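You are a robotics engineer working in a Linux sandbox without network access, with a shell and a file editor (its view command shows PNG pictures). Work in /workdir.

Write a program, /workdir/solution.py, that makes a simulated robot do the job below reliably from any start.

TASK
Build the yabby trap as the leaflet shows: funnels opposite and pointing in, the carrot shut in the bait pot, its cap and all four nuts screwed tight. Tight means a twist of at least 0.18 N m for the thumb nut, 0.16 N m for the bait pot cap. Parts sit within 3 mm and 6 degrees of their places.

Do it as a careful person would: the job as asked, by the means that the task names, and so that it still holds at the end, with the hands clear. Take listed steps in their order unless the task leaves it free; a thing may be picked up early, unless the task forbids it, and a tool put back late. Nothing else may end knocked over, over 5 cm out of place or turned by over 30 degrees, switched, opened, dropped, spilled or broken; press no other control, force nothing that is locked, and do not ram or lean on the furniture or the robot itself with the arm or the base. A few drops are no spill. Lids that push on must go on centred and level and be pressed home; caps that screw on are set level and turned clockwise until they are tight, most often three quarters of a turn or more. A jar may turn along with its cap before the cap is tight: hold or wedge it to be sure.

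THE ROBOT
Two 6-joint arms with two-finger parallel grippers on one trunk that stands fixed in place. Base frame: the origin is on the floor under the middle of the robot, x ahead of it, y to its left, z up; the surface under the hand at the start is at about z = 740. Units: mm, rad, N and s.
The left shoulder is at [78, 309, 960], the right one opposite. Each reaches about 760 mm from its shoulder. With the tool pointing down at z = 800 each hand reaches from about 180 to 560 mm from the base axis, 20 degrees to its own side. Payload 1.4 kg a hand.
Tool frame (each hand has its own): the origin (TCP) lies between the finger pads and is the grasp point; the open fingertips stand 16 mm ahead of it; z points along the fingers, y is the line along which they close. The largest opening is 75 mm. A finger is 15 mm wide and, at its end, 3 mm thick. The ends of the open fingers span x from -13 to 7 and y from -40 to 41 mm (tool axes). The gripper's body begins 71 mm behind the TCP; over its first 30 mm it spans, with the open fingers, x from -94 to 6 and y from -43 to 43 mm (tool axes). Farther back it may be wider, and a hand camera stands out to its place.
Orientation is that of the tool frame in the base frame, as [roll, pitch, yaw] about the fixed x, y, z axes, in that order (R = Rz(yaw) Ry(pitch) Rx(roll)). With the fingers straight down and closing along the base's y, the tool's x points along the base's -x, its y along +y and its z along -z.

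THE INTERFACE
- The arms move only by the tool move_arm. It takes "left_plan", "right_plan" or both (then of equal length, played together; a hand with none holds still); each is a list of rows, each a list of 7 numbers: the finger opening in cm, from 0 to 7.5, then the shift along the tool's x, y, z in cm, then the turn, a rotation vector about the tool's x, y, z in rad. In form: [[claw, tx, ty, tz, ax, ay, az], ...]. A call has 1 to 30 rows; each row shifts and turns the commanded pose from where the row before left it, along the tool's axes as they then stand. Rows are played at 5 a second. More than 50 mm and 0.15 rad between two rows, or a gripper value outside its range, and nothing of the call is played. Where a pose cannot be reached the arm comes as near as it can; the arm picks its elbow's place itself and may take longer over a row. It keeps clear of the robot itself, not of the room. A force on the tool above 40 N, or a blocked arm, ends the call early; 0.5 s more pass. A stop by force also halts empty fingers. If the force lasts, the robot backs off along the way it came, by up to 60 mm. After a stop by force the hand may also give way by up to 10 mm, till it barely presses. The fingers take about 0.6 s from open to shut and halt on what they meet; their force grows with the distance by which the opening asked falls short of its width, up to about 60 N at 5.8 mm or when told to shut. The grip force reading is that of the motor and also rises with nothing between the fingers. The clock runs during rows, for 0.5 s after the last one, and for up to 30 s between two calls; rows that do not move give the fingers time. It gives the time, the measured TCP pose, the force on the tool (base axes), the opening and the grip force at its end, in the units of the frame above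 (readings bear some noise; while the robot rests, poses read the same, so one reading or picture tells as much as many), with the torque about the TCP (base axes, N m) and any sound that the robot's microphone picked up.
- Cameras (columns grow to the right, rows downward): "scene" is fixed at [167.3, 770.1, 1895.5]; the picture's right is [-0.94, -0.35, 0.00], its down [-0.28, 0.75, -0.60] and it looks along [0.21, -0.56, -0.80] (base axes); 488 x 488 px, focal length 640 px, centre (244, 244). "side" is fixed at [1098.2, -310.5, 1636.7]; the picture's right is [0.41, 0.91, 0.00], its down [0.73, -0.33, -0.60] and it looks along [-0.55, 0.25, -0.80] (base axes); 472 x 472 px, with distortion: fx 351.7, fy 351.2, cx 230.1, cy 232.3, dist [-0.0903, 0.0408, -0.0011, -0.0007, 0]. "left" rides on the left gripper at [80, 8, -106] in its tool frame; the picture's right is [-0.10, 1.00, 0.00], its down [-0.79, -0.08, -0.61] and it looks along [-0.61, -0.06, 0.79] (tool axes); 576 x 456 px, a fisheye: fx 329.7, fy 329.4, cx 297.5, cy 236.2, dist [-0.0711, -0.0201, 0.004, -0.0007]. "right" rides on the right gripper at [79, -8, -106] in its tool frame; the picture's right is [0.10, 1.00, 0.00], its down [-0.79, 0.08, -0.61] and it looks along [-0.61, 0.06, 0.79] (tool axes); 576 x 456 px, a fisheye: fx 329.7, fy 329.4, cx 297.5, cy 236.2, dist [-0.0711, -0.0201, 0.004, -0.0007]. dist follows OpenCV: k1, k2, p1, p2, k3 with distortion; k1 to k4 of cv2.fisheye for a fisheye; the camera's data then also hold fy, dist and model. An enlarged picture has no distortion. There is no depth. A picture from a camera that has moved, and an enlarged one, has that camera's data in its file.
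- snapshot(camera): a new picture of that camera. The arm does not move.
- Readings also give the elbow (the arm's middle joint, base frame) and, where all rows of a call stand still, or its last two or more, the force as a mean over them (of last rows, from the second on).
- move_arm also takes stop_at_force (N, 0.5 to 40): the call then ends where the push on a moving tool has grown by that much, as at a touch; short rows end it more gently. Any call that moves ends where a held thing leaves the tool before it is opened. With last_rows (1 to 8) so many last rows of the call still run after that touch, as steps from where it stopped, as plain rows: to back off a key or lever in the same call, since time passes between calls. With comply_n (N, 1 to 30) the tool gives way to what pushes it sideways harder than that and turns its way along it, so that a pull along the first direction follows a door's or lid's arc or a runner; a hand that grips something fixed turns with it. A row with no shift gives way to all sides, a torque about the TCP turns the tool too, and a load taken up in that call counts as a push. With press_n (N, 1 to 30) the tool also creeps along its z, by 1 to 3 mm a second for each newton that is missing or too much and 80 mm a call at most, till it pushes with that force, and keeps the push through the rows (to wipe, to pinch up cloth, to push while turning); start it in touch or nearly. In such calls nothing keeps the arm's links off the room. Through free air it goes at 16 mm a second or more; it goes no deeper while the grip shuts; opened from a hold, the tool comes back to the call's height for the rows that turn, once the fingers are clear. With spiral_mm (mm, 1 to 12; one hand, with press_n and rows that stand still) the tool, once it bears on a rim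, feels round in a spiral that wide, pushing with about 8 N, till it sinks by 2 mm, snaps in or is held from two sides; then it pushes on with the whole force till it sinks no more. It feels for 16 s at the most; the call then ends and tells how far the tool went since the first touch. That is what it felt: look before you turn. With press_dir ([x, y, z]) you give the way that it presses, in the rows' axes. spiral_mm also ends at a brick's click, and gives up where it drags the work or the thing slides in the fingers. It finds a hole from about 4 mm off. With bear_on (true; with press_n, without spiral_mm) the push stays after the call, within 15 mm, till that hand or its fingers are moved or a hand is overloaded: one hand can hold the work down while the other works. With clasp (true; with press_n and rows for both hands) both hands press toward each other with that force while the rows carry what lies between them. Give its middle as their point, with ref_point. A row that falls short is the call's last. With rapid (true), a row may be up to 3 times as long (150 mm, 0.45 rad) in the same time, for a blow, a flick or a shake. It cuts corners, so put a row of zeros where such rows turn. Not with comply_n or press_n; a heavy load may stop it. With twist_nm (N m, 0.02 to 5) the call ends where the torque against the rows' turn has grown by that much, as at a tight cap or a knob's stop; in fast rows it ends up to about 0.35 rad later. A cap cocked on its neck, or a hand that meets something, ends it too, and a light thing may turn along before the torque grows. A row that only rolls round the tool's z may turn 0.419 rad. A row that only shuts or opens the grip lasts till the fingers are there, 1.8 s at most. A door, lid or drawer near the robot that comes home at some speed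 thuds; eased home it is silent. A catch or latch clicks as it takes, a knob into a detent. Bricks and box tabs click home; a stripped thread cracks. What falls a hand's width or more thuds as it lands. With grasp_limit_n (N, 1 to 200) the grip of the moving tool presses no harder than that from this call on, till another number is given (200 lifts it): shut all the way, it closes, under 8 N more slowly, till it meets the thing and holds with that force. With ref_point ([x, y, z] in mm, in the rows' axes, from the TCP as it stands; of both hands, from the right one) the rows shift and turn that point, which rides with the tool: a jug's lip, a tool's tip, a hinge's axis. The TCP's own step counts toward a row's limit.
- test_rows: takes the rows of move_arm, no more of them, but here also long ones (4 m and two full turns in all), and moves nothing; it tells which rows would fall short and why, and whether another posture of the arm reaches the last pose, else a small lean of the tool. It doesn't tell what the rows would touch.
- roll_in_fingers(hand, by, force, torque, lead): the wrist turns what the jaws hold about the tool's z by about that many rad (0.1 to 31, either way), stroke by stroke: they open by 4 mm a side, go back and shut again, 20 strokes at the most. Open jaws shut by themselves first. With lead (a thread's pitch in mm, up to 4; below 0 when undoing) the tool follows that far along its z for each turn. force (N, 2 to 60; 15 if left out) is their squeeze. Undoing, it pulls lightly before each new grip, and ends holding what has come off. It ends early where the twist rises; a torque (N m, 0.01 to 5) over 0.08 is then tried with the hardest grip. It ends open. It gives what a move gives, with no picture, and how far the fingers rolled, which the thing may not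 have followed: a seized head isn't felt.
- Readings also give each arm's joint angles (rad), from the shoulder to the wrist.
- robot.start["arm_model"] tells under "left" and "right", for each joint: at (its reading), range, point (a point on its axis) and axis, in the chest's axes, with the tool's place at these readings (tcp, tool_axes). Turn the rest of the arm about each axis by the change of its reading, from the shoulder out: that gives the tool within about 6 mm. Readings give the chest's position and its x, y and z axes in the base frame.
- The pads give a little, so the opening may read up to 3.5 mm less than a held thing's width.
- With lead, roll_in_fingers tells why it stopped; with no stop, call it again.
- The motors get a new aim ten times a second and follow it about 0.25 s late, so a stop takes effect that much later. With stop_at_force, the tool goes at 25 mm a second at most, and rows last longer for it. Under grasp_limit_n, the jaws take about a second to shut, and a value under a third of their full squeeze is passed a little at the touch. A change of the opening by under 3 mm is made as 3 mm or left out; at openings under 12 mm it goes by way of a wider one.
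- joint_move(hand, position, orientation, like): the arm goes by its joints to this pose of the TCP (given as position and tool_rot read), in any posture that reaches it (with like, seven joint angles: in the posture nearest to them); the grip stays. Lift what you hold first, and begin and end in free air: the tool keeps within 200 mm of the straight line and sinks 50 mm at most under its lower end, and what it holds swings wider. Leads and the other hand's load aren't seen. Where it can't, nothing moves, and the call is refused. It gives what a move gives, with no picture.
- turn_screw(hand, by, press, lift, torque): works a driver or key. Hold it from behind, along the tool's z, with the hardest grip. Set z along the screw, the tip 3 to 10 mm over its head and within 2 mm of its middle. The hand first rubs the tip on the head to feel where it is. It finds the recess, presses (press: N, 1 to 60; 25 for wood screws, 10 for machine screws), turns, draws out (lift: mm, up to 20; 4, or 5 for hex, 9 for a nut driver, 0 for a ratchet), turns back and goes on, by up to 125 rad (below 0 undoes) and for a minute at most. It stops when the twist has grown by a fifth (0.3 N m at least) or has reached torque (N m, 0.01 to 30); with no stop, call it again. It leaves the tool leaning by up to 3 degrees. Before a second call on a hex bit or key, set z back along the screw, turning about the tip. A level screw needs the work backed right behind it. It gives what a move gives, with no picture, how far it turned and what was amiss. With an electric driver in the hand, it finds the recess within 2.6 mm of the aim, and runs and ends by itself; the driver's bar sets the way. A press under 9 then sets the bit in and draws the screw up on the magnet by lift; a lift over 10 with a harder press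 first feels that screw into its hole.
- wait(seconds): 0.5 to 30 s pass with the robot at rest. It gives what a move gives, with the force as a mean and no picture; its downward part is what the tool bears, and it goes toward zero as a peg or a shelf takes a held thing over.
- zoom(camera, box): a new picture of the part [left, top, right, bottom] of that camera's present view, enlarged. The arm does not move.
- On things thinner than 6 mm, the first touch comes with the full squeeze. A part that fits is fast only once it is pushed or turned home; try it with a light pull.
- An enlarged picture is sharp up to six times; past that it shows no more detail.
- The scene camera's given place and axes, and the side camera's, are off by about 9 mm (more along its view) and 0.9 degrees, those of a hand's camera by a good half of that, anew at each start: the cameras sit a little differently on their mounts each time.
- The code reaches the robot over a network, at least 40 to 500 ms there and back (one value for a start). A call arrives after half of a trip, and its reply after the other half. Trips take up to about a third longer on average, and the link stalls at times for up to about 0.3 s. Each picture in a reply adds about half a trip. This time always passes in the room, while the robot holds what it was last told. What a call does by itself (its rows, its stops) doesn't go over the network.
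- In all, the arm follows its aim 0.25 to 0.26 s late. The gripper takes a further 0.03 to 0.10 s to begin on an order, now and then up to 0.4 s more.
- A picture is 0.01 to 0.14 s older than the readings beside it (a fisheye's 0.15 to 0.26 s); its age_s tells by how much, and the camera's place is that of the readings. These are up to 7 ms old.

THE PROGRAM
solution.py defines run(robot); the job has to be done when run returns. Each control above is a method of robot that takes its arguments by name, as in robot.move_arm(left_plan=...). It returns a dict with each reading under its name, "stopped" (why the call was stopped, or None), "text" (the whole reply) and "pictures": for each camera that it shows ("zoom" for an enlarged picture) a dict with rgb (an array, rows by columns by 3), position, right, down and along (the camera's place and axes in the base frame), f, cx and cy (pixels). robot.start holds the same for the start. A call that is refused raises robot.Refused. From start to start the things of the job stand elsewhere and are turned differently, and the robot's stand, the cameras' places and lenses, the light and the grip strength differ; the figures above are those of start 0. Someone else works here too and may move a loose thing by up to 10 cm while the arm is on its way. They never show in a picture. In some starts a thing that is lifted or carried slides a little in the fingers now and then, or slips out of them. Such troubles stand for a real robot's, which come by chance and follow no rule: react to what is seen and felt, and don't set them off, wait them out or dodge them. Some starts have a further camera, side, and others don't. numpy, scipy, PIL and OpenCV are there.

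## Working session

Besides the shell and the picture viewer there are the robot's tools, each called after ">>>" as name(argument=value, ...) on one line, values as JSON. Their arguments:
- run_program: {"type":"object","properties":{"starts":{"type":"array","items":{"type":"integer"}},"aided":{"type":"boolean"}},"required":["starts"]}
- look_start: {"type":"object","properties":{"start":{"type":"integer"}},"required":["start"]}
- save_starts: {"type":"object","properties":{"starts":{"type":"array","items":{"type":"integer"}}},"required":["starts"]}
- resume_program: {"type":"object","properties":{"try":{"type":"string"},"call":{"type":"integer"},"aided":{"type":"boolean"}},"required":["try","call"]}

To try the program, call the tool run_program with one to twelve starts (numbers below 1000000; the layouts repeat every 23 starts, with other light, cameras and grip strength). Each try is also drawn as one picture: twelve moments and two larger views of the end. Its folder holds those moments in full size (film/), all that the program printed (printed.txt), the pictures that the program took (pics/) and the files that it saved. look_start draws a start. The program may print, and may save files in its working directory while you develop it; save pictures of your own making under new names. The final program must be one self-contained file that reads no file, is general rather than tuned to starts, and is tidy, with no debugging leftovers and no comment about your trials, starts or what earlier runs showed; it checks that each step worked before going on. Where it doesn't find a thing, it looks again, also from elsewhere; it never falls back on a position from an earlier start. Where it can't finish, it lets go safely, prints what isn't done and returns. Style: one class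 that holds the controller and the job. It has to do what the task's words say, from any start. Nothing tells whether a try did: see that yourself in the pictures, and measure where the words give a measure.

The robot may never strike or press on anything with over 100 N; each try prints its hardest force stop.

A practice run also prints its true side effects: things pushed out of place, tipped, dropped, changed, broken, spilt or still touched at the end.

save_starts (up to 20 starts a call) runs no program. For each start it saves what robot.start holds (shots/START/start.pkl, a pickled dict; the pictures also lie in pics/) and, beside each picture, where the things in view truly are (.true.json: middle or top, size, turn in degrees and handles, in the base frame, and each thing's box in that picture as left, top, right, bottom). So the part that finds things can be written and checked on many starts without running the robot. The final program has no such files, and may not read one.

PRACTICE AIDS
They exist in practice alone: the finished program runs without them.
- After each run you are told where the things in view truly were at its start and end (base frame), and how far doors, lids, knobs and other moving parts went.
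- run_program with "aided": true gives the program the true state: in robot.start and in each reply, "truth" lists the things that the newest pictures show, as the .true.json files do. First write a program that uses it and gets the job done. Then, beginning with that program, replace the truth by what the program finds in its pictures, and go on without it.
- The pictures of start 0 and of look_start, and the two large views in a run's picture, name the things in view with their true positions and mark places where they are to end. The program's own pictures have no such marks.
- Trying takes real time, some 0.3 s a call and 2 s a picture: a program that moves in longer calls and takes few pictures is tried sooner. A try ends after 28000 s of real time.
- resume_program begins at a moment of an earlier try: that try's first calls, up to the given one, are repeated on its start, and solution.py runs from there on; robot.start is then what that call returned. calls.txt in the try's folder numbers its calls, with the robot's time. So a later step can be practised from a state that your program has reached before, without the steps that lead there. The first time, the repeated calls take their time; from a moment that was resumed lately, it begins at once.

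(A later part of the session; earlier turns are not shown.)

View /workdir/runs/052_start364/film.png

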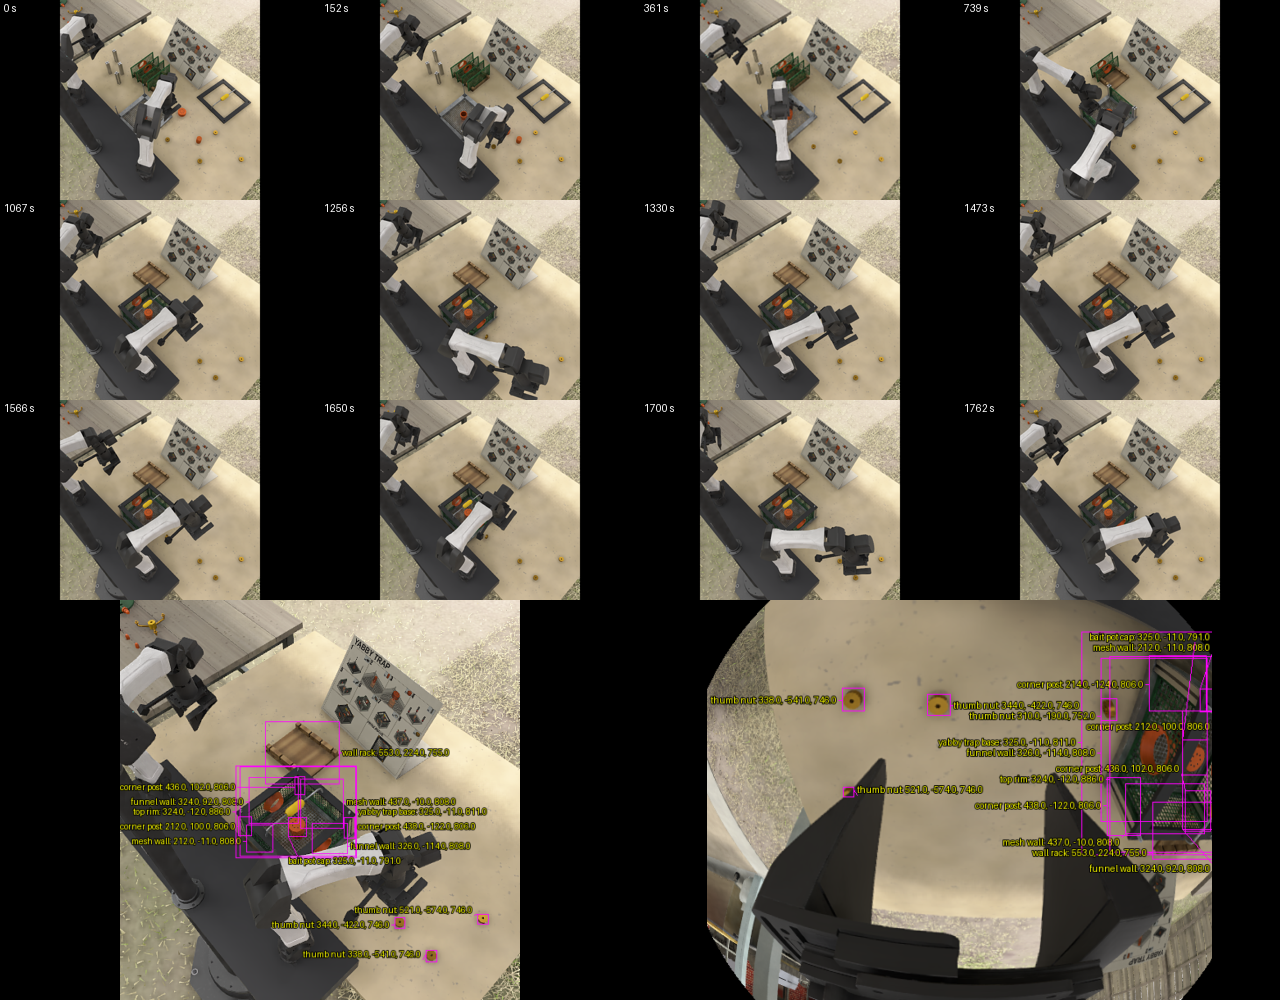

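```bash
cd /workdir; cat src/d_find.py
```

```text
    # -------------------------------------------------------------- finding the parts

    def missing(self, kind=None):
        return [part for part in self.parts if not part.known and kind in (None, part.kind)
                and part is not self.leaflet]

    def suppose(self, camera, part, point, yaw, tilt):
        """Believes a part to rest on the table or in the base, with its mark on a camera's line of sight to a point.

        The mark of a part that has toppled is its middle.
        """
        sign, eye = MARKS[part.kind], self.pose(self.cameras[camera])[:3, 3]
        height, posture, sigmas = sign.height, tilted(part.kind, tilt), np.array(sign.sigmas)
        if tilt:
            height, sigmas[2] = TOPPLING[part.kind][1], 0.26
        if self.base.known and np.abs(carry(inverse(self.pose(self.base)), [point])[0, :2]).max() < 127:
            posture, sigmas = shift(z=7) @ posture, sigmas + [0.08, 0.08, 0, 0, 0, 3]
        x, y, _ = eye + (point - eye) * (TABLE + (posture @ shift(z=height))[2, 3] - eye[2]) / (point - eye)[2]
        self.rebase(part, None, on_table(x, y, yaw) @ posture, sigmas, inverse(posture))
        pose = self.relation(self.cameras[camera], part)[0]
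        across = np.linalg.svd([inverse(pose)[:3, 3] - [0, 0, height]])[2][1:] @ adjoint(shift(z=-height))[3:]
        self.learn(self.cameras[camera], part, pose, across.T @ across / sign.doubt ** 2)

    def is_new(self, picture, part, point, yaw, tilt):
        """Whether a part with its mark at a point would be in plain view, and not be one of those known."""
        camera, place = picture["camera"], on_table(*point[:2], yaw) @ tilted(part.kind, tilt)
        eye = self.pose(self.cameras[camera])
        points = carry(inverse(eye), np.vstack([point, carry(place, part.shape.edges[:, 0])]))
        scenery = self.scenery(camera, part, eye)
        shown = in_picture(picture, points) & ~hidden(points, scenery.solids, scenery.balls)
        farthest, apart = 830 if part.kind == "rim" else 750, 0 if tilt or part.strayed and part.kind in ROUND else 18
        return (shown[0] and shown.mean() > 0.6 and min(out_from(hand, place) for hand in SIDE) < farthest
                and room_between(self.solids(), np.c_[[point], 0]) > apart)

    def confirm(self, camera, part, point, yaw, tilt):
        """Tests a guess in an enlarged picture; a part that fits is known from then on."""
        hint, trials = part.local, []
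        self.suppose(camera, part, point, yaw, tilt)
        picture = self.close_up(camera, self.outline(part), 3 * MARKS[part.kind].doubt + 8)
        postures = [(yaw, tilt)] if tilt else [(yaw + turn, 0.0) for turn in MARKS[part.kind].yaws]
        if part.strayed and part.kind == "carrot":
            postures += [(turn, PI / 2) for turn in ALL_ROUND[::2]]
        for posture in postures:
            self.suppose(camera, part, point, *posture)
            fit = self.match(picture, part)
            if part.kind == "rim" and fit is not None and not handle_shows(picture, fit.pose):
                fit = None
            trials.append((proof(fit, part.kind, tilt > 0) - 0.03 * (posture[1] - tilt), posture, fit))
        merit, posture, fit = max(trials, key=lambda trial: trial[:2])
        if merit < MARKS[part.kind].least:
            part.local = hint
            return False
        self.suppose(camera, part, point, *posture)
        self.learn(self.cameras[camera], part, fit.seen, fit.information)
        part.known = True
        return True

    def seek_wall(self, picture, wall):
        """Seeks a wall round the place where it fell, by the edges that the other walls do not account for."""
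        hint, trials = wall.local, []
        others = [self.match(picture, part) for part in self.parts if part.known and "wall" in part.kind]
        taken = np.vstack([fit.pixels for fit in others if fit is not None] + [(-9, -9)])
        for along, across, lean in itertools.product((-40, 40), range(-45, 46, 15), (-0.4, -0.2, 0, 0.2, 0.4)):
            guess = hint @ shift(along, across, 16) @ spin(0, lean)
            self.rebase(wall, None, guess, ASKEW)
            fit = self.match(picture, wall)
            if fit is not None:
                new = length(fit.pixels[:, None] - taken).min(1) > 5
                trials.append((fit.agrees @ new - (1 - fit.agrees).sum() - 0.3 * fit.surprise ** 2, guess, fit))
        merit, guess, fit = max(trials, default=(0, hint, None), key=lambda trial: trial[0])
        wall.local = hint
        if merit > 24:
            self.rebase(wall, None, guess, ASKEW)
            self.learn(self.cameras[picture["camera"]], wall, fit.seen, fit.information)
            wall.known = True

    def fill_rack(self):
        """Believes the walls to stand in the rack, the mesh walls first and the funnels facing away from them."""
        for wall, slot in zip([part for part in self.parts if "wall" in part.kind], RACK_SLOTS):
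            self.rebase(wall, self.rack, slot, RACKED)
            wall.known = True

    def orient_rack(self):
        """Turns the rack round if the pictures of the survey show the funnels on its other side."""
        rings = RACK_SLOTS[2:] @ shift(0, 10, WALL_HEIGHT / 2) @ spin(0, PI / 2)
        funnels, shown = carry(rings, np.c_[circle(29), np.zeros(24)]), np.zeros(2)
        for (picture, eye), way in itertools.product(self.views, (0, 1)):
            points = carry(inverse(eye) @ self.pose(self.rack) @ spin(2, way * PI), funnels)
            shown[way] += likeness(sample(picture, picture["rgb"], points), "orange")[in_picture(picture, points)].sum()
        if shown[1] > shown[0]:
            self.rebase(self.rack, None, self.pose(self.rack) @ spin(2, PI), [1e-4, 1e-4, 0.01, 3, 3, 0.05])
            self.fill_rack()

    def find_leaflet(self):
        """Seeks the leaflet, which has to be kept clear of, behind the rack in the pictures of the survey."""
        leaflet, guess, best = self.leaflet, self.pose(self.rack) @ shift(265, -155), 0.62
        spread = np.diag(np.square([0.005, 0.005, 0.15, 70, 70, 5]))
        for picture, eye in self.views:
            if in_picture(picture, carry(inverse(eye) @ guess, leaflet.shape.edges[:, 0])).mean() > 0.7:
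                fit = fit_edges(picture, leaflet.shape, inverse(eye) @ guess, spread, OPEN_VIEW)
                if fit is not None and fit.match > best:
                    leaflet.local, leaflet.known, best = eye @ fit.pose, True, fit.match

    def look(self, camera):
        """Takes a picture, gets the camera's bearings from the base, and tries what may be a missing part."""
        picture = self.picture(camera)
        if self.base.known:
            self.measure(picture, self.base, 0.55)
        for kind in MARKS:
            eye, rates = self.relation(None, self.cameras[camera])
            sure = np.trace(rates[:3] @ self.covariance @ rates[:3].T) < 0.016 ** 2
            if not self.missing(kind) or not (sure or kind == "base"):
                continue
            failures, strayed = 0, self.missing(kind)[0].strayed
            alike = [(self.pose(part) @ part.shape.solids[0][0], part.shape.solids[0][1]) for part in self.parts
                     if part.known and part.kind in (*ROUND, "base") and kind in ROUND]
            for guess in guesses(picture, eye, kind, alike, strayed):
                sought = self.missing(kind)
                if sought and failures < 4 + 2 * strayed and self.is_new(picture, sought[0], *guess):
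                    failures += not self.confirm(camera, sought[0], *guess)
            if kind == "rack" and self.rack.known:
                self.fill_rack()
        for part in self.missing():
            if part.strayed and "wall" in part.kind and camera in SIDE:
                self.seek_wall(picture, part)
        if sure and self.table_depth is None:
            self.views.append((dict(picture, features={}), eye))

    def look_out(self, hand, bearing, pitch):
        """Looks over the table from high up, at a bearing from the shoulder that counts outward."""
        side = SIDE[hand]
        pose = shift(60, 300 * side) @ spin(2, bearing * side) @ shift(130 + 280 * pitch, 0, 990 + 200 * pitch)
        if self.arms[hand].load is None:
            self.arms[hand].claw = 75.0
            if self.travel(hand, pose @ spin(1, -pitch) @ DOWN):
                self.look(hand)

    def look_from_outside(self):
        for camera in sorted(set(self.cameras) - set(SIDE)):
            self.look(camera)

    def search(self, kind=None):
        """Looks, from one place after another, until no part (of a kind) is missing."""
        for camera in sorted(self.cameras, key=lambda camera: camera in SIDE):
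            if self.missing(kind):
                self.look(camera)
        for round_ in range(16):
            if not self.missing(kind):
                return
            hint = self.missing(kind)[0].local
            hands = [hand for hand in SIDE if self.arms[hand].load is None]
            hands.sort(key=lambda hand: out_from(hand, hint))
            if round_ % 4 == 3 or not hands:
                self.look_from_outside()
            elif round_ % 4 < 2 and hint[2, 3]:
                hand = hands[0] if round_ < 8 else hands[-1]
                tools = self.viewpoints(hand, hint[:3, 3], (270, 420))[0]
                self.arms[hand].claw = 75.0
                if any(self.travel(hand, tool) for tool in tools[:4]):
                    self.look(hand)
            else:
                for hand in hands:
                    self.look_out(hand, self.random.uniform(-0.8, 1.2), self.random.uniform(0.2, 0.6))
        if self.missing(kind):
            raise Setback(f"the {self.missing(kind)[0].kind} is nowhere to be seen")

    def recheck(self):
        """Finds the loose parts again that the fixed cameras show to have gone, and rights those that have toppled."""
        pictures = [self.picture(camera) for camera in sorted(set(self.cameras) - set(SIDE))]
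        for part in self.parts:
            if part.known and part.parent is None and part.kind in HOLDS:
                fits = [(self.match(picture, part), picture["camera"]) for picture in pictures]
                fits = [(fit.match, camera) for fit, camera in fits if fit is not None]
                if fits and max(fits)[0] < 0.5 and not any(self.see(camera, part) for _, camera in fits):
                    print(f"Setback: {self.lose(part, 'has been moved')}.")
        self.search()
        for part in self.parts * 2:
            if part.kind in TOPPLING and part.parent is None and self.pose(part)[2, 2] < 0.7:
                self.turn_over(part)

    def calibrate(self, hand):
        """Looks at the base from postures that differ widely, to learn the errors of an arm."""
        joints = self.viewpoints(hand, carry(self.pose(self.base), [(0, 0, 40)])[0], (250, 450))[1]
        visited = [self.true_joints(hand)]
        for _ in range(2 if len(joints) else 0):
            visited.append(joints[np.argmax(length(joints[:, None] - visited).min(1))])
            if self.travel(hand, self.stand(hand) @ links(hand, visited[-1])[6] @ self.arms[hand].tool.local):
                self.look(hand)

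    def survey(self):
        """Finds the parts and the table's edge, and calibrates the arms and cameras on the way."""
        for hand, arm in self.arms.items():
            self.measure(dict(self.lenses[hand], camera=hand), arm.tool)
            self.look_out(hand, 0.0, 0.4)
            self.look_out(hand, 0.7, 0.4)
        self.look_from_outside()
        self.search("base")
        for hand in SIDE:
            self.look_out(hand, -0.7, 0.25)
            self.calibrate(hand)
            self.look_out(hand, 0.3, 0.3)
        self.search()
        self.orient_rack()
        self.find_leaflet()
        things = np.vstack([self.outline(part) for part in self.parts if part is not self.leaflet])
        self.table_depth, self.views = table_depth(self.views, things), []
```

```bash
cd /workdir; cat src/e_handle.py
```

```text
    # -------------------------------------------------------------- taking and leaving parts

    def rest(self, hand):
        return self.travel(hand, shift(255, 390 * SIDE[hand], 1010) @ spin(1, -0.15) @ DOWN)

    def make_way(self, hand, tools):
        """Sends the other arm to rest if it stands near the hand's coming poses."""
        other = OTHER[hand]
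        coming = self.balls(hand, self.reach(hand, np.array(tools))[0], rough_hand_balls(hand, 75))
        standing = self.balls(other, self.true_joints(other), rough_hand_balls(other, 75))
        if self.arms[other].load is None and room_to_balls(standing, coming).min() < 50:
            self.rest(other)

    def go(self, hand, goal, *then):
        """Travels to a pose, with the other arm out of the way."""
        self.make_way(hand, [goal, *then])
        if not (self.travel(hand, goal) or self.rest(OTHER[hand]) and self.travel(hand, goal)):
            raise Setback(f"the {hand} arm found no way")

    def ease(self, hand, tools):
        """How comfortable the worst of a series of tool poses (first axis) is; negative if out of reach."""
        return np.minimum(self.reach(hand, tools)[1].min(0), 0.45)

    @staticmethod
    def stages(hold, tool):
        """The tool's poses for taking a part: near it, nearer, on it and lifted."""
        return np.array([tool @ shift(z=-BACK_OFF), tool @ shift(z=-BACK_OFF / 2), tool, shift(z=hold.lift) @ tool])

    def choose_grasp(self, part, hold, goals, rise, costs=0.0, hands=SIDE):
        """The best hand, grasp and goal for taking a part to one of some goals, or None."""
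        taking = self.stages(hold, self.pose(part) @ hold.grasps)
        placed = goals[:, None] @ hold.grasps
        placing = np.array([placed, shift(z=rise) @ placed, placed @ shift(z=-BACK_OFF / 2)])
        choices = []
        for hand in hands:
            (at_part, part_ease), (at_goal, goal_ease) = self.reach(hand, taking), self.reach(hand, placing)
            part_ease, goal_ease = part_ease.min(0).clip(0, 0.45), goal_ease.min(0).clip(0, 0.45)
            cost = (hold.costs + np.reshape(costs, (-1, 1)) + 0.05 / (part_ease + 0.03) + 0.1 / (goal_ease + 0.03)
                    + strain(at_part).max(0) + strain(at_goal).max(0))
            good = (part_ease > 0.02) & (goal_ease > 0.06) & above_table(hand, hold.opening, placed)
            ranks = np.where(good, cost, np.inf).argsort(0).argsort(0)
            good &= above_table(hand, hold.opening, taking[2]) & (ranks < 4)
            room, found = self.room_check(hand, [part], hold.opening, grasping=True), 0
            for goal, grasp in np.argwhere(good)[np.argsort(cost[good])]:
                rooms = room(np.vstack([at_part[:, grasp], at_goal[:, goal, grasp]]))
                if rooms.min() > 1:
                    choices.append(SimpleNamespace(hand=hand, hold=hold, grasp=hold.grasps[grasp], goal=goals[goal],
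                                                   cost=cost[goal, grasp] + 3 / rooms[:4].min() + 3 / rooms[4:].min()))
                    found += 1
                if found == 24:
                    break
        return min(choices, default=None, key=lambda choice: choice.cost)

    def settle(self, hand, goal, within=1.2, tries=2):
        """Slides to a pose until the pads stand there."""
        for _ in range(tries):
            self.slide(hand, goal)
            if length(carry(self.tool(hand), PAD) - carry(goal, PAD))[0] < within:
                break

    def see(self, hand, part):
        """Measures a part in a close picture of it; from low down, glare takes the colour off a nut's top."""
        picture = self.close_up(hand, self.outline(part))
        glare = part.kind == "nut" and hand in SIDE
        return self.track(picture, part, STRAY) or glare and self.measure(picture, part, 0.3)

    def view(self, hand, bodies, target, distances, keep_clear=()):
        """Takes a hand's camera to where it learns most about bodies, clear of some poses of the other hand."""
        other = OTHER[hand]
        tools, joints = self.viewpoints(hand, target, distances)
        for tool in keep_clear:
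            coming = self.balls(other, self.reach(other, tool)[0], rough_hand_balls(other, 40))
            good = room_to_balls(coming, self.balls(hand, joints, rough_hand_balls(hand, 75))) > 25
            tools, joints = tools[good], joints[good]
        few = self.random.permutation(len(tools))[:45]
        merit = [sum(self.insight(hand, tools[k], body) for body in bodies)
                 - length((joints[k] - self.true_joints(hand)) * LEVERS) / 400 for k in few]
        self.arms[hand].claw = 75.0
        return any(self.travel(hand, tools[k]) for k in few[np.argsort(merit)[::-1][:4]])

    def take(self, part, choice):
        """Closes a hand on a part, after a look from near it and another from between the fingers."""
        hand, hold, grasp = choice.hand, choice.hold, choice.grasp
        arm = self.arms[hand]
        arm.claw, arm.hold = hold.opening, hold
        self.go(hand, *self.stages(hold, self.pose(part) @ grasp))
        for _ in range(3):
            if not self.see(hand, part):
                raise self.lose(part, "is not where it was")
            off = twist(inverse(self.tool(hand)) @ self.pose(part) @ grasp)
            if length(off[3:] / [3, 2, 3]) < 1:
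                break
            if off[5] > BACK_OFF / 2 and abs(off[4]) > 6:
                self.settle(hand, self.pose(part) @ grasp @ shift(z=-off[5]), 2)
            self.settle(hand, self.pose(part) @ grasp, 2)
        self.grip(hand, 0.0, grasp_limit_n=hold.squeeze)
        if abs(arm.gap - hold.width) > min(4, 0.6 * hold.width):
            raise self.lose(part, "was missed by the fingers")
        off = twist(inverse(self.tool(hand)) @ self.pose(part) @ grasp) * [0, 1, 0, 1, 0, 1]
        local = motion(off) @ inverse(grasp)
        sigmas = np.multiply(GRIPPED, SQUAT if part.kind in ROUND else 1)
        self.rebase(part, arm.tool, local, sigmas, inverse(local) @ shift(*PAD[0]))
        arm.load = part

    def pick(self, part, choice):
        self.take(part, choice)
        self.slide(choice.hand, shift(z=choice.hold.lift) @ self.tool(choice.hand))

    def holder(self, part):
        return next((hand for hand, arm in self.arms.items() if arm.load is part), None)

    def holding_at(self, hand, pose):
        """The tool's pose that puts its load at a pose."""
        return pose @ inverse(self.arms[hand].load.local)

    def release(self, hand):
        """Stops pressing, opens the fingers and backs off as far as the joints allow."""
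        arm = self.arms[hand]
        self.slide(hand, self.tool(hand), free=False, rest=0)
        arm.load = None
        self.grip(hand, arm.hold.opening, grasp_limit_n=200)
        arm.claw = min(arm.claw, arm.gap + 1)
        aways = self.tool(hand) @ shift(z=-BACK_OFF * np.array([1, 0.75, 0.5]))
        self.slide(hand, aways[np.minimum(self.reach(hand, aways)[1], 0).argmax()], step=18, rest=0)

    def leave_on_table(self, hand, doubt):
        """Lets go of a load that touches the table, and measures it where it comes to rest."""
        part = self.arms[hand].load
        pose, turn = self.pose(part), 1e-4 if part.kind in ROUND else doubt / 100
        posture, yaw = np.eye(4), heading(pose)
        if pose[2, 2] < 0.5:
            posture, yaw, turn = tilted(part.kind, PI / 2), math.atan2(pose[1, 2], pose[0, 2]), 0.1
        place = on_table(*(pose @ inverse(posture))[:2, 3], yaw)
        self.rebase(part, None, place @ posture, [1e-4, 1e-4, turn, doubt, doubt, 0.05], inverse(posture))
        self.release(hand)
        if not self.see(hand, part):
            raise self.lose(part, "is not where it was left")

    def put_down(self, hand, spot):
        """Sets the load gently on a spot of the table."""
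        part = self.arms[hand].load
        self.go(hand, self.holding_at(hand, shift(z=self.arms[hand].hold.lift) @ spot), self.holding_at(hand, spot))
        self.see_load(self.picture(hand), part)
        self.slide(hand, self.holding_at(hand, shift(z=4) @ spot), step=8)
        path = self.reach(hand, self.holding_at(hand, shift(z=[2, 0]) @ spot))[0]
        self.follow(hand, path, free=False, push=self.giving(hand, path, (0, 0, -1 - part.shape.weight), PAD[0]))
        self.leave_on_table(hand, 3)

    def free_spots(self, part, keep_clear, turns=(0.0,), shared=False):
        """Good spots for a part on the table, off the poses that the base or the rim will pass, and their costs.

        They lie in the reach of one hand or, if they are shared, of both.
        """
        pose, balls = self.pose(part), part.shape.balls[::len(part.shape.balls) // 120 + 1]
        least_depth, least_room = (-40, 20) if part.kind == "rim" else (45, 40)
        spots = on_table(*np.mgrid[0:720:20, -660:661:20].reshape(2, -1, 1), heading(pose) + np.array(turns))
        spots = spots.reshape(-1, 4, 4)
        depth = self.table_depth[cell_of(carry(spots, balls[:, :3]))].min(1)
        spots, depth = spots[depth > least_depth], depth[depth > least_depth]
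        outs = [out_from(hand, spots) for hand in SIDE]
        out = np.max(outs, 0) - 150 if shared else np.min(outs, 0)
        solids = self.solids([part]) + [(way @ SQUARE[0], SQUARE[1]) for way in keep_clear]
        solids.append((keep_clear[-1] @ SQUARE[0], SQUARE[1] + least_room - 20))
        room = room_between(solids, carry_balls(spots, balls), 90.0)
        costs = (length(spots[:, :2, 3] - pose[:2, 3]) / 300 + np.maximum(np.abs(out - 310) - 70, 0) / 80
                 + ((90 - room) / 45) ** 2 + np.maximum(-depth, 0) / 20)
        best = [k for k in np.argsort(costs) if room[k] > least_room][:60 * len(turns):3]
        return spots[best], costs[best]

    def put_away(self, hand):
        """Sets the load down on a free spot that suits the way it is held."""
        spots, costs = self.free_spots(self.arms[hand].load, self.pose(self.base)[None])
        spots = spots[:, None] @ spin(2, ALL_ROUND)
        joints, margin = self.reach(hand, self.holding_at(hand, spots))
        room = self.room_check(hand, grasping=True)(joints)
        costs = costs[:, None] + 0.3 / margin.clip(0.001, 0.45) + 20 / room.clip(0.1, 30)
        self.put_down(hand, spots[np.unravel_index(costs.argmin(), costs.shape)])

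    def set_aside(self, part, keep_clear, shared=False):
        """Moves a part to a free spot within easy reach; tells whether there is a way to do so."""
        turns = np.arange(-2, 3) * (0.2 if part.kind == "rim" else 0.4)
        spots, costs = self.free_spots(part, keep_clear, turns, shared)
        for hold in (HOLDS[part.kind], by_the_tips(HOLDS[part.kind])) if len(spots) else ():
            choice = self.choose_grasp(part, hold, spots, hold.lift, costs)
            if choice is not None:
                self.pick(part, choice)
                self.put_down(choice.hand, choice.goal)
                return True
        return False

    def turn_over(self, part):
        """Sets a lying part upright on whichever end suits the hand or, failing that, lays it in a better place."""
        middle, tilts = TOPPLING[part.kind][1], np.array([*TOPPLING[part.kind][2], PI / 2])
        pose, hold = self.pose(part), RIGHTING[part.kind]
        spots, costs = (found[:8] for found in self.free_spots(part, self.pose(self.base)[None]))
        goals = (spots[:, None, None] @ spin(2, ALL_ROUND[::2, None]) @ [tilted(part.kind, tilt) for tilt in tilts])
        costs = np.broadcast_to(costs[:, None, None] + 10 * tilts, goals.shape[:3])
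        choices = []
        for local in (pose, pose @ shift(z=2 * middle) @ spin(1, PI)):
            part.local = local
            choices.append((self.choose_grasp(part, hold, goals.reshape(-1, 4, 4), hold.lift, costs.ravel()), local))
        choice, part.local = min(choices, key=lambda pair: pair[0].cost if pair[0] else np.inf)
        if choice is None:
            raise Setback(f"the {part.kind} has toppled where it cannot be righted")
        self.pick(part, choice)
        self.put_down(choice.hand, choice.goal)

    def plan_haul(self, part, goals, costs):
        """The best way for the base or the rim to one of some goals, and the parts that have to go first."""
        others = [other for other in self.parts if other.known and other is not part and other.parent is not self.base]
        balls = [carry_balls(self.pose(other), other.shape.balls[other.shape.balls[:, 2] < 25]) for other in others]
        start, best = self.pose(part), (np.inf, None, None)
        for k, bend in itertools.product(np.argsort(costs), (0.0, 0.25, 0.45)):
            if costs[k] > best[0]:
                break
            way = goals[k][:2, 3] - start[:2, 3]
            corner = shift(*way * [bend, -bend]) @ between(start, goals[k], 2)[0]
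            poses = np.vstack([[start], between(start, corner, 10), between(corner, goals[k], 10)])
            cost, blockers = costs[k] + bend, []
            for other, filling in zip(others, balls):
                room = room_between([SQUARE], carry_balls(inverse(poses), filling), 60.0)
                touched = room.min() < min(12, room[0] - 2) or room[-1] < 12
                if other.kind in HOLDS and other.parent is None and other is not self.base:
                    blocks = touched or other.kind != "rim" and room[-1] < 55
                    blockers += [other] * bool(blocks)
                    cost += blocks * (3 if other.kind == "rim" else 0.5)
                else:
                    cost += np.inf if touched else 3 / max(room[4:].min(), 3)
            if cost < best[0]:
                best = cost, poses, blockers
        if best[1] is None:
            raise Setback(f"there is no way to draw the {part.kind} nearer")
        return best[1:]

    def haul(self, part, hold, goals, costs):
        """Clears a way and draws the base or the rim over the table to one of some goals."""
        for _ in self.parts:
            self.recheck()
            poses, blockers = self.plan_haul(part, goals, costs)
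            if not any(self.set_aside(blocker, poses) for blocker in blockers):
                break
        choice = self.choose_grasp(part, hold, poses[-1:], 0)
        if blockers or choice is None:
            raise Setback(f"the {part.kind} cannot be drawn nearer")
        hand, friction = choice.hand, 2.0
        self.make_way(hand, poses @ choice.grasp)
        self.take(part, choice)
        for count, place in enumerate([*poses[2::2], poses[-1], poses[-1]]):
            if count in (3, 6, 8):
                self.track(self.picture(hand), part, (0.002, 0.002, 0.02, 0.7, 0.7, 0.3))
            goal = self.holding_at(hand, place)
            goal[2, 3] = self.tool(hand)[2, 3] + np.clip(goal[2, 3] - self.tool(hand)[2, 3], -3, 3)
            way = (goal - self.tool(hand))[:3, 3] * [1, 1, 0]
            if length(way) > 5:
                path = self.reach(hand, between(self.tool(hand), goal, 4))[0]
                way /= length(way)
                if self.follow(hand, path, rest=0, free=False, push=self.giving(hand, path, friction * way, PAD[0])):
                    break
                friction = np.clip(friction + 0.12 * (goal - self.tool(hand))[:3, 3] @ way, 0, 14)
        self.leave_on_table(hand, 8)

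    def choose_hand_over(self, part, goals, rise):
        """How to pick a wall so that the other hand, which gets it turned round, can take it to one of some goals."""
        give, take, choices = HOLDS["give wall"], HOLDS["take wall"], []
        for giver, way in itertools.product(SIDE, (0, 1)):
            at_part = self.ease(giver, self.stages(give, self.pose(part) @ give.grasps[way]))
            at_goal = self.ease(OTHER[giver], np.array([goals, shift(z=rise) @ goals]) @ take.grasps[1 - way])
            choices.append(SimpleNamespace(hand=giver, hold=give, grasp=give.grasps[way], goal=goals[at_goal.argmax()],
                                           cost=-min(at_part, at_goal.max())))
        return min((choice for choice in choices if choice.cost < -0.03), default=None, key=lambda choice: choice.cost)

    def hand_over(self, giver):
        """Passes a wall from hand to hand over the trap."""
        part, take, taker = self.arms[giver].load, HOLDS["take wall"], OTHER[giver]
        station = shift(200, 30 * SIDE[giver], TABLE + ROD_TOP + 25) @ spin(2, -1.31 * SIDE[giver])
        self.go(giver, station @ HOLDS["give wall"].grasps[0])
        if self.view(taker, [part], self.outline(part).mean(0), (200, 300)):
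            self.see_load(self.picture(taker), part)
        far_end = int(inverse(part.local)[0, 3] < 0)
        self.take(part, SimpleNamespace(hand=taker, hold=take, grasp=take.grasps[far_end]))
        self.release(giver)
```

```bash
cd /workdir; cat src/f_fit.py
```

```text
    # -------------------------------------------------------------- fitting parts

    def misses(self, part, goal):
        """How far the leading points of a part are from their places at a goal."""
        return carry(self.pose(part), part.shape.leading) - carry(goal, part.shape.leading)

    def seat_at(self, part, height):
        """The pose of a part over its seat, at a height above the table."""
        return self.pose(self.base) @ shift(z=height - part.seat[2, 3]) @ part.seat

    def over_seat(self, part, within):
        return part.seat is not None and length(self.misses(part, self.seat_at(part, 0))[:, :2]).max() < within

    def put_in_seat(self, part):
        self.rebase(part, self.base, part.seat, [0.004, 0.004, 0.004, 0.5, 0.5, 3])
        self.loosen(self.base, NUDGE)

    def light_push(self, hand, point):
        """The force that lets a point of the tool sink clearly when nothing bears it."""
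        turning = self.giving(hand, self.arms[hand].joints, (0, 0, 1), point)
        return np.clip(11 / (turning ** 2 @ STIFFNESS), 2, 5)

    def wiggle(self, hand, goal, radius, swing=0.0, harder=0.0, turn=0.0, **options):
        """Circles, swings or turns the load about a pose while pressing it straight down; gives its misses."""
        part, time = self.arms[hand].load, np.linspace(0, 1, 29)[1:] if radius else np.ones(1)
        size = np.minimum(1, np.minimum(4 * time, 3 * (1 - time)))
        across, along = size * np.cos(6 * PI * time), size * np.sin(6 * PI * time)
        sunk = min(self.misses(part, goal)[:, 2].mean(), 0)
        yaws = swing * size * np.sin(10 * PI * time) + turn * time
        poses = shift(radius * across, radius * along, sunk) @ goal @ spin(2, yaws)
        path, point = self.reach(hand, self.holding_at(hand, poses))[0], part.local[:3, 3]
        forces = (self.light_push(hand, point) + harder) * np.c_[-along / 4, across / 4, -np.ones(len(time))]
        self.follow(hand, path, free=False, push=self.giving(hand, path, forces, point), **options)
        return self.misses(part, goal)

    def is_caught(self, hand):
        """Tells whether something keeps the load from being moved to and fro."""
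        part, tool, places = self.arms[hand].load, self.tool(hand), []
        for aside in (5, -5):
            self.slide(hand, tool @ shift(0, aside), step=6, free=False)
            places.append(self.pose(part)[:2, 3])
        return length(places[1] - places[0]) < 4.5

    def tap_in(self, hand, goal):
        """Sets the load down again and again, each time where its way in most likely is; tells whether it sank in."""
        part, lead, tops = self.arms[hand].load, np.zeros(2), [-1.0]
        places = np.mgrid[-5:5.1:0.5, -5:5.1:0.5].reshape(2, -1).T
        chances = (1 + (length(places) / 3) ** 2) ** -2

        def catches(offsets):
            return np.exp(-(length(offsets) / 1.3) ** 4)

        for tap in range(12):
            top, target = np.median(tops), places[(catches(places[:, None] - places) @ chances).argmax()]
            aim, lifted = shift(*target + lead) @ goal, shift(*self.misses(part, goal)[0, :2], top + 4) @ goal
            hop = np.vstack([[lifted], shift(z=top + np.array([4.5, 4.5, 2.5, 0.5, -1])) @ aim])
            self.follow(hand, self.reach(hand, self.holding_at(hand, hop))[0], rest=0, free=False)
            self.wiggle(hand, aim, 0)
            miss = self.misses(part, goal)[0]
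            if top - 4 < miss[2] and (miss[2] < top - 0.7 or not tap):
                self.wiggle(hand, shift(*miss[:2]) @ goal, 2)
            depth = self.misses(part, goal)[0, 2]
            if (not tap or depth < top - 2) and self.is_caught(hand) if part.kind == "nut" else depth < top - 3.5:
                return True
            tops.append(depth)
            lead = np.clip(lead + (target - miss[:2]) / 2, -3, 3)
            chances *= 1 - 0.9 * catches(places - miss[:2])
        return False

    def rock_in(self, hand, goal):
        """Rocks a wide load on its seat until all its leading points sink in."""
        part = self.arms[hand].load
        self.slide(hand, self.holding_at(hand, shift(z=-2) @ goal), step=4, free=False)
        for radius in (0, 2, 3.5, 5):
            if self.wiggle(hand, goal, radius, 0.7 * radius / length(part.shape.leading).max())[:, 2].max() < -4.5:
                break

    def thread_on(self, hand, goal):
        """Gives the cap its first turn; tells whether it then stands a light pull, and else turns it back."""
        part = self.arms[hand].load
        turn, point = np.diff(self.sweep(hand, goal, THREADS["cap"].grasp))[0], part.local[:3, 3]
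        self.make_way(hand, self.holding_at(hand, goal @ spin(2, np.linspace(0, turn, 9))))
        self.slide(hand, self.holding_at(hand, shift(z=-2) @ goal), step=4, free=False)
        self.wiggle(hand, goal, 1.5)
        self.grip(hand, 0.0, grasp_limit_n=25)
        self.wiggle(hand, goal, 1.0, turn=turn, twist_nm=0.25)
        path = [self.reach(hand, shift(z=1) @ self.tool(hand))[0]] * 2
        self.follow(hand, path, free=False, push=self.giving(hand, path, (0, 0, self.light_push(hand, point)), point))
        if self.misses(part, goal)[0, 2] < 2:
            return True
        yaw = turn / 2 + wrap(heading(inverse(goal) @ self.pose(part)) - turn / 2)
        self.turn(hand, shift(z=8) @ goal, inverse(part.local), (yaw, 0))
        return False

    def aim_at(self, hand, goal, cameras):
        """Measures the load and what is built round its goal, in whole pictures and in close ones."""
        part, seen = self.arms[hand].load, False
        around = carry(goal, part.shape.leading)[:, None] + np.array(list(itertools.product((-20, 20), repeat=3)))
        for camera, points in itertools.product(cameras, [None, *around]):
            if points is None:
                picture = self.picture(camera)
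                self.track(picture, self.base, NUDGE)
            else:
                picture = self.close_up(camera, points)
                self.measure(picture, self.base)
            if points is not None or part.kind not in ROUND:
                seen = seen and self.measure(picture, part) or self.see_load(picture, part)

    def has_entered(self, hand, cameras, depth):
        """Checks that all leading points of the load have sunk into their places by some depth."""
        part = self.arms[hand].load
        self.aim_at(hand, self.seat_at(part, SEATS[part.kind].contact), cameras)
        miss = self.misses(part, self.seat_at(part, SEATS[part.kind].contact))
        return miss[:, 2].max() < -depth and length(miss[:, :2]).max() < 6

    def lower(self, hand, goal):
        """Lets a load that has found its way sink to its goal, in short steps so that it cannot bind hard."""
        part = self.arms[hand].load
        for _ in range(10):
            above = self.misses(part, goal)[:, 2].mean()
            step = shift(z=max(above - 25, 0)) @ goal
            path = self.reach(hand, self.holding_at(hand, between(shift(z=above) @ goal, step, 3)))[0]
            self.follow(hand, path, free=False, push=self.giving(hand, path, (0, 0, -1.5), part.local[:3, 3]))
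            if above < 25:
                break
            if self.misses(part, step)[:, 2].mean() > 5:
                self.wiggle(hand, step, 1.5)

    def insert(self, hand):
        """Feels the load into its seat; for most parts a second camera shows what the hand's own cannot: depth."""
        part, witness = self.arms[hand].load, []
        contact, home = SEATS[part.kind].contact, part.seat[2, 3]
        above, *below = self.holding_at(hand, np.array([self.seat_at(part, z) for z in (contact + 25, contact, home)]))
        self.go(hand, above, *below)
        if part.kind not in ("carrot", "post"):
            near = self.view(OTHER[hand], (part, self.base), self.seat_at(part, contact)[:3, 3], (200, 450), below)
            witness = [OTHER[hand] if near else "scene"]
        self.aim_at(hand, self.seat_at(part, contact + 12), witness or [hand])
        for _ in range(4):
            self.settle(hand, self.holding_at(hand, self.seat_at(part, contact + 11)), 3)
            self.aim_at(hand, self.seat_at(part, contact), witness + [hand])
            goal = self.seat_at(part, contact)
            if part.kind == "cap":
                entered = self.thread_on(hand, goal)
            elif len(part.shape.leading) > 1:
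                self.rock_in(hand, goal)
                entered = self.has_entered(hand, witness, 4.5)
            else:
                entered = self.tap_in(hand, goal) and self.has_entered(hand, witness, 0)
            if entered and part.kind not in ("cap", "carrot"):
                entered = self.press_home(hand) < 3 or part.kind != "nut"
            if entered:
                break
            self.grip(hand, 0.0, grasp_limit_n=self.arms[hand].hold.squeeze)
            lift = 12 - self.misses(part, goal)[:, 2].min()
            self.slide(hand, shift(z=lift) @ self.tool(hand), step=8, rest=0, free=False)
        else:
            raise Setback(f"the {part.kind} did not go in")
        if part.kind == "carrot":
            self.settle(hand, self.holding_at(hand, self.seat_at(part, home)), 3)
        self.leave_in_seat(hand)

    def press_home(self, hand):
        """Takes a load that has found its way down to its seat, and gives the height that is left.

        A post has to be turned into its square socket.
        """
        part = self.arms[hand].load
        goal, post = self.pose(self.base) @ part.seat, part.kind == "post"
        self.grip(hand, 0.0, grasp_limit_n=14)
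        self.lower(hand, goal)
        for radius in (1.5, 3) if post else (0, 1.5, 3):
            height = self.wiggle(hand, goal, radius, 0.02 * radius * post, 2.0)[:, 2].max()
            if height < 2:
                break
        return height

    def press_again(self, part):
        """Takes hold of a part that stands too high and works it home."""
        goal = self.pose(self.base) @ part.seat
        choice = self.choose_grasp(part, HOLDS[part.kind], goal[None], 0)
        if choice is not None:
            hand = choice.hand
            self.take(part, choice)
            self.slide(hand, self.holding_at(hand, shift(z=8 + self.misses(part, goal)[:, 2].max()) @ goal), step=4)
            self.aim_at(hand, self.pose(part), [hand])
            self.press_home(hand)
            self.leave_in_seat(hand)

    def leave_in_seat(self, hand):
        self.put_in_seat(self.arms[hand].load)
        self.release(hand)

    def turn(self, hand, axis, grasp, yaws, sink=0.0, step=0.12, **options):
        """Turns the tool about an upright axis from one yaw to another while it sinks."""
        parts = np.linspace(0, 1, int(abs(yaws[1] - yaws[0]) / step) + 2)[1:]
        poses = axis @ shift(z=-sink * parts) @ spin(2, yaws[0] + (yaws[1] - yaws[0]) * parts) @ grasp
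        return self.follow(hand, self.reach(hand, poses)[0], free=False, **options)

    def sweep(self, hand, axis, grasp):
        """The first and last yaw of the longest clockwise turn that a hand can make about an upright axis."""
        yaws = np.arange(PI, -3 * PI, -0.05)
        good = np.r_[False, self.reach(hand, axis @ spin(2, yaws) @ grasp)[1] > 0.12, False]
        runs = np.flatnonzero(np.diff(good)).reshape(-1, 2) - [0, 1]
        return max(yaws[runs], default=np.zeros(2), key=lambda ends: ends[0] - ends[1])

    def stands_twist(self, hand, torque):
        """Twists the gripped part clockwise by the wrist's spring; tells whether it stands a torque in N mm."""
        self.grip(hand, 0.0, grasp_limit_n=200)
        for _ in range(7):
            before = self.tool(hand)
            joints, margin = self.reach(hand, before @ spin(2, torque / STIFFNESS[5] + 0.02))
            if margin < 0.02 or self.follow(hand, [joints], free=False):
                break
            if twist(inverse(before) @ self.tool(hand))[2] < 0.02:
                return True
        return False

    def screw(self, part):
        """Turns a part on its thread, stroke by stroke, until it is tight."""
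        thread, hold, grasp = THREADS[part.kind], HOLDS[part.kind], THREADS[part.kind].grasp
        sweeps = {side: self.sweep(side, self.pose(part), grasp) for side in SIDE}
        hand = max(SIDE, key=lambda side: np.ptp(sweeps[side]) - out_from(side, self.pose(part)) / 300
                   - length((self.tool(side) - self.pose(part))[:3, 3]) / 500)
        arm, (first, last) = self.arms[hand], sweeps[hand]
        if first - last < 1:
            raise Setback(f"the {part.kind} is out of reach for turning")
        arm.claw, arm.hold = hold.opening, hold
        self.go(hand, *self.pose(part) @ shift(z=np.linspace(22, 0, 9)) @ spin(2, np.linspace(first, last, 9)) @ grasp)
        for stroke in range(24):
            self.get_in_step(hand)
            picture = self.picture(hand)
            self.track(picture, self.base, NUDGE)
            self.measure(picture, part)
            self.settle(hand, self.pose(part) @ spin(2, first) @ grasp, 2.5)
            self.grip(hand, 0.0, grasp_limit_n=25)
            if abs(arm.gap - hold.width) > 4:
                self.release(hand)
                raise Setback(f"the fingers missed the {part.kind}")
            held, wrist = inverse(self.pose(part)) @ self.tool(hand), arm.joints[5]
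            yaw = first + wrap(heading(held @ DOWN) - first)
            off = carry(inverse(grasp) @ spin(2, -yaw) @ held, PAD)[0] - PAD[0]
            stopped = self.turn(hand, self.pose(part), grasp @ shift(off[0], 0, off[2]), (yaw, last),
                                thread.pitch * (yaw - last) / 2 / PI + 1.5, twist_nm=0.2)
            tight = "torque" in (stopped or "") and stroke > 0 and self.stands_twist(hand, thread.tight)
            part.local = part.local @ shift(z=-thread.pitch * abs(arm.joints[5] - wrist) / 2 / PI)
            self.loosen(part, [0, 0, 0, 0, 0, 0.3 * thread.pitch])
            if tight:
                self.release(hand)
                return
            yaw = last + wrap(heading(inverse(self.pose(part)) @ self.tool(hand) @ DOWN) - last - 2) + 2
            self.grip(hand, hold.opening)
            self.turn(hand, self.pose(part) @ shift(z=3), grasp, (yaw, first), step=0.25, rapid=True)
        raise Setback(f"the {part.kind} does not get tight")

    def see_in_seat(self, hand, part):
        """Measures a part on the base; a post is sought anew, as it may have turned on its rod."""
        picture = self.picture(hand)
        if not self.track(picture, self.base, NUDGE):
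            return False
        if part.kind == "carrot":
            return pot_is_filled(picture, self.relation(self.cameras[hand], self.base)[0])
        if part.kind != "post":
            return self.track(picture, part, STRAY)
        picture, trials = self.close_up(hand, self.outline(part)), []
        self.measure(picture, self.base)
        for turn in (-PI / 6, PI / 6, 0):
            self.rebase(part, self.base, part.seat @ shift(z=3) @ spin(2, turn), ON_ROD)
            trials.append((proof(self.match(picture, part), part.kind), turn))
        merit, turn = max(trials)
        part.local = part.local @ spin(2, turn)
        return merit > 0.58 and self.measure(picture, part)

    def height_over_seat(self, part):
        """Measures how far a part stands over its last place; one that is not seen there is lost."""
        middle = self.outline(part).mean(0)
        hands = sorted(SIDE, key=lambda hand: length(self.tool(hand)[:3, 3] - middle), reverse="wall" in part.kind)
        height = None
        for attempt, hand in enumerate(hands * 3):
            if (attempt < 2 or self.view(hand, (part, self.base), middle, (170, 350))) and self.see_in_seat(hand, part):
                off = inverse(part.seat) @ part.local
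                height = off[2, 3] + SEATS[part.kind].sinks
                if part.kind == "post" and abs(wrap(heading(off), PI / 2)) > 0.15:
                    height = max(height, SOCKET_DEPTH)
                if height < 2.5 or attempt > 1:
                    break
        if height is None:
            part.parent, part.local = None, self.pose(part)
            raise self.lose(part, "is not seen in its seat")
        if not self.over_seat(part, 10):
            self.rebase(part, None, self.pose(part), GRIPPED)
            part.seat = None
            raise Setback(f"the {part.kind} lies beside its seat")
        return height
```

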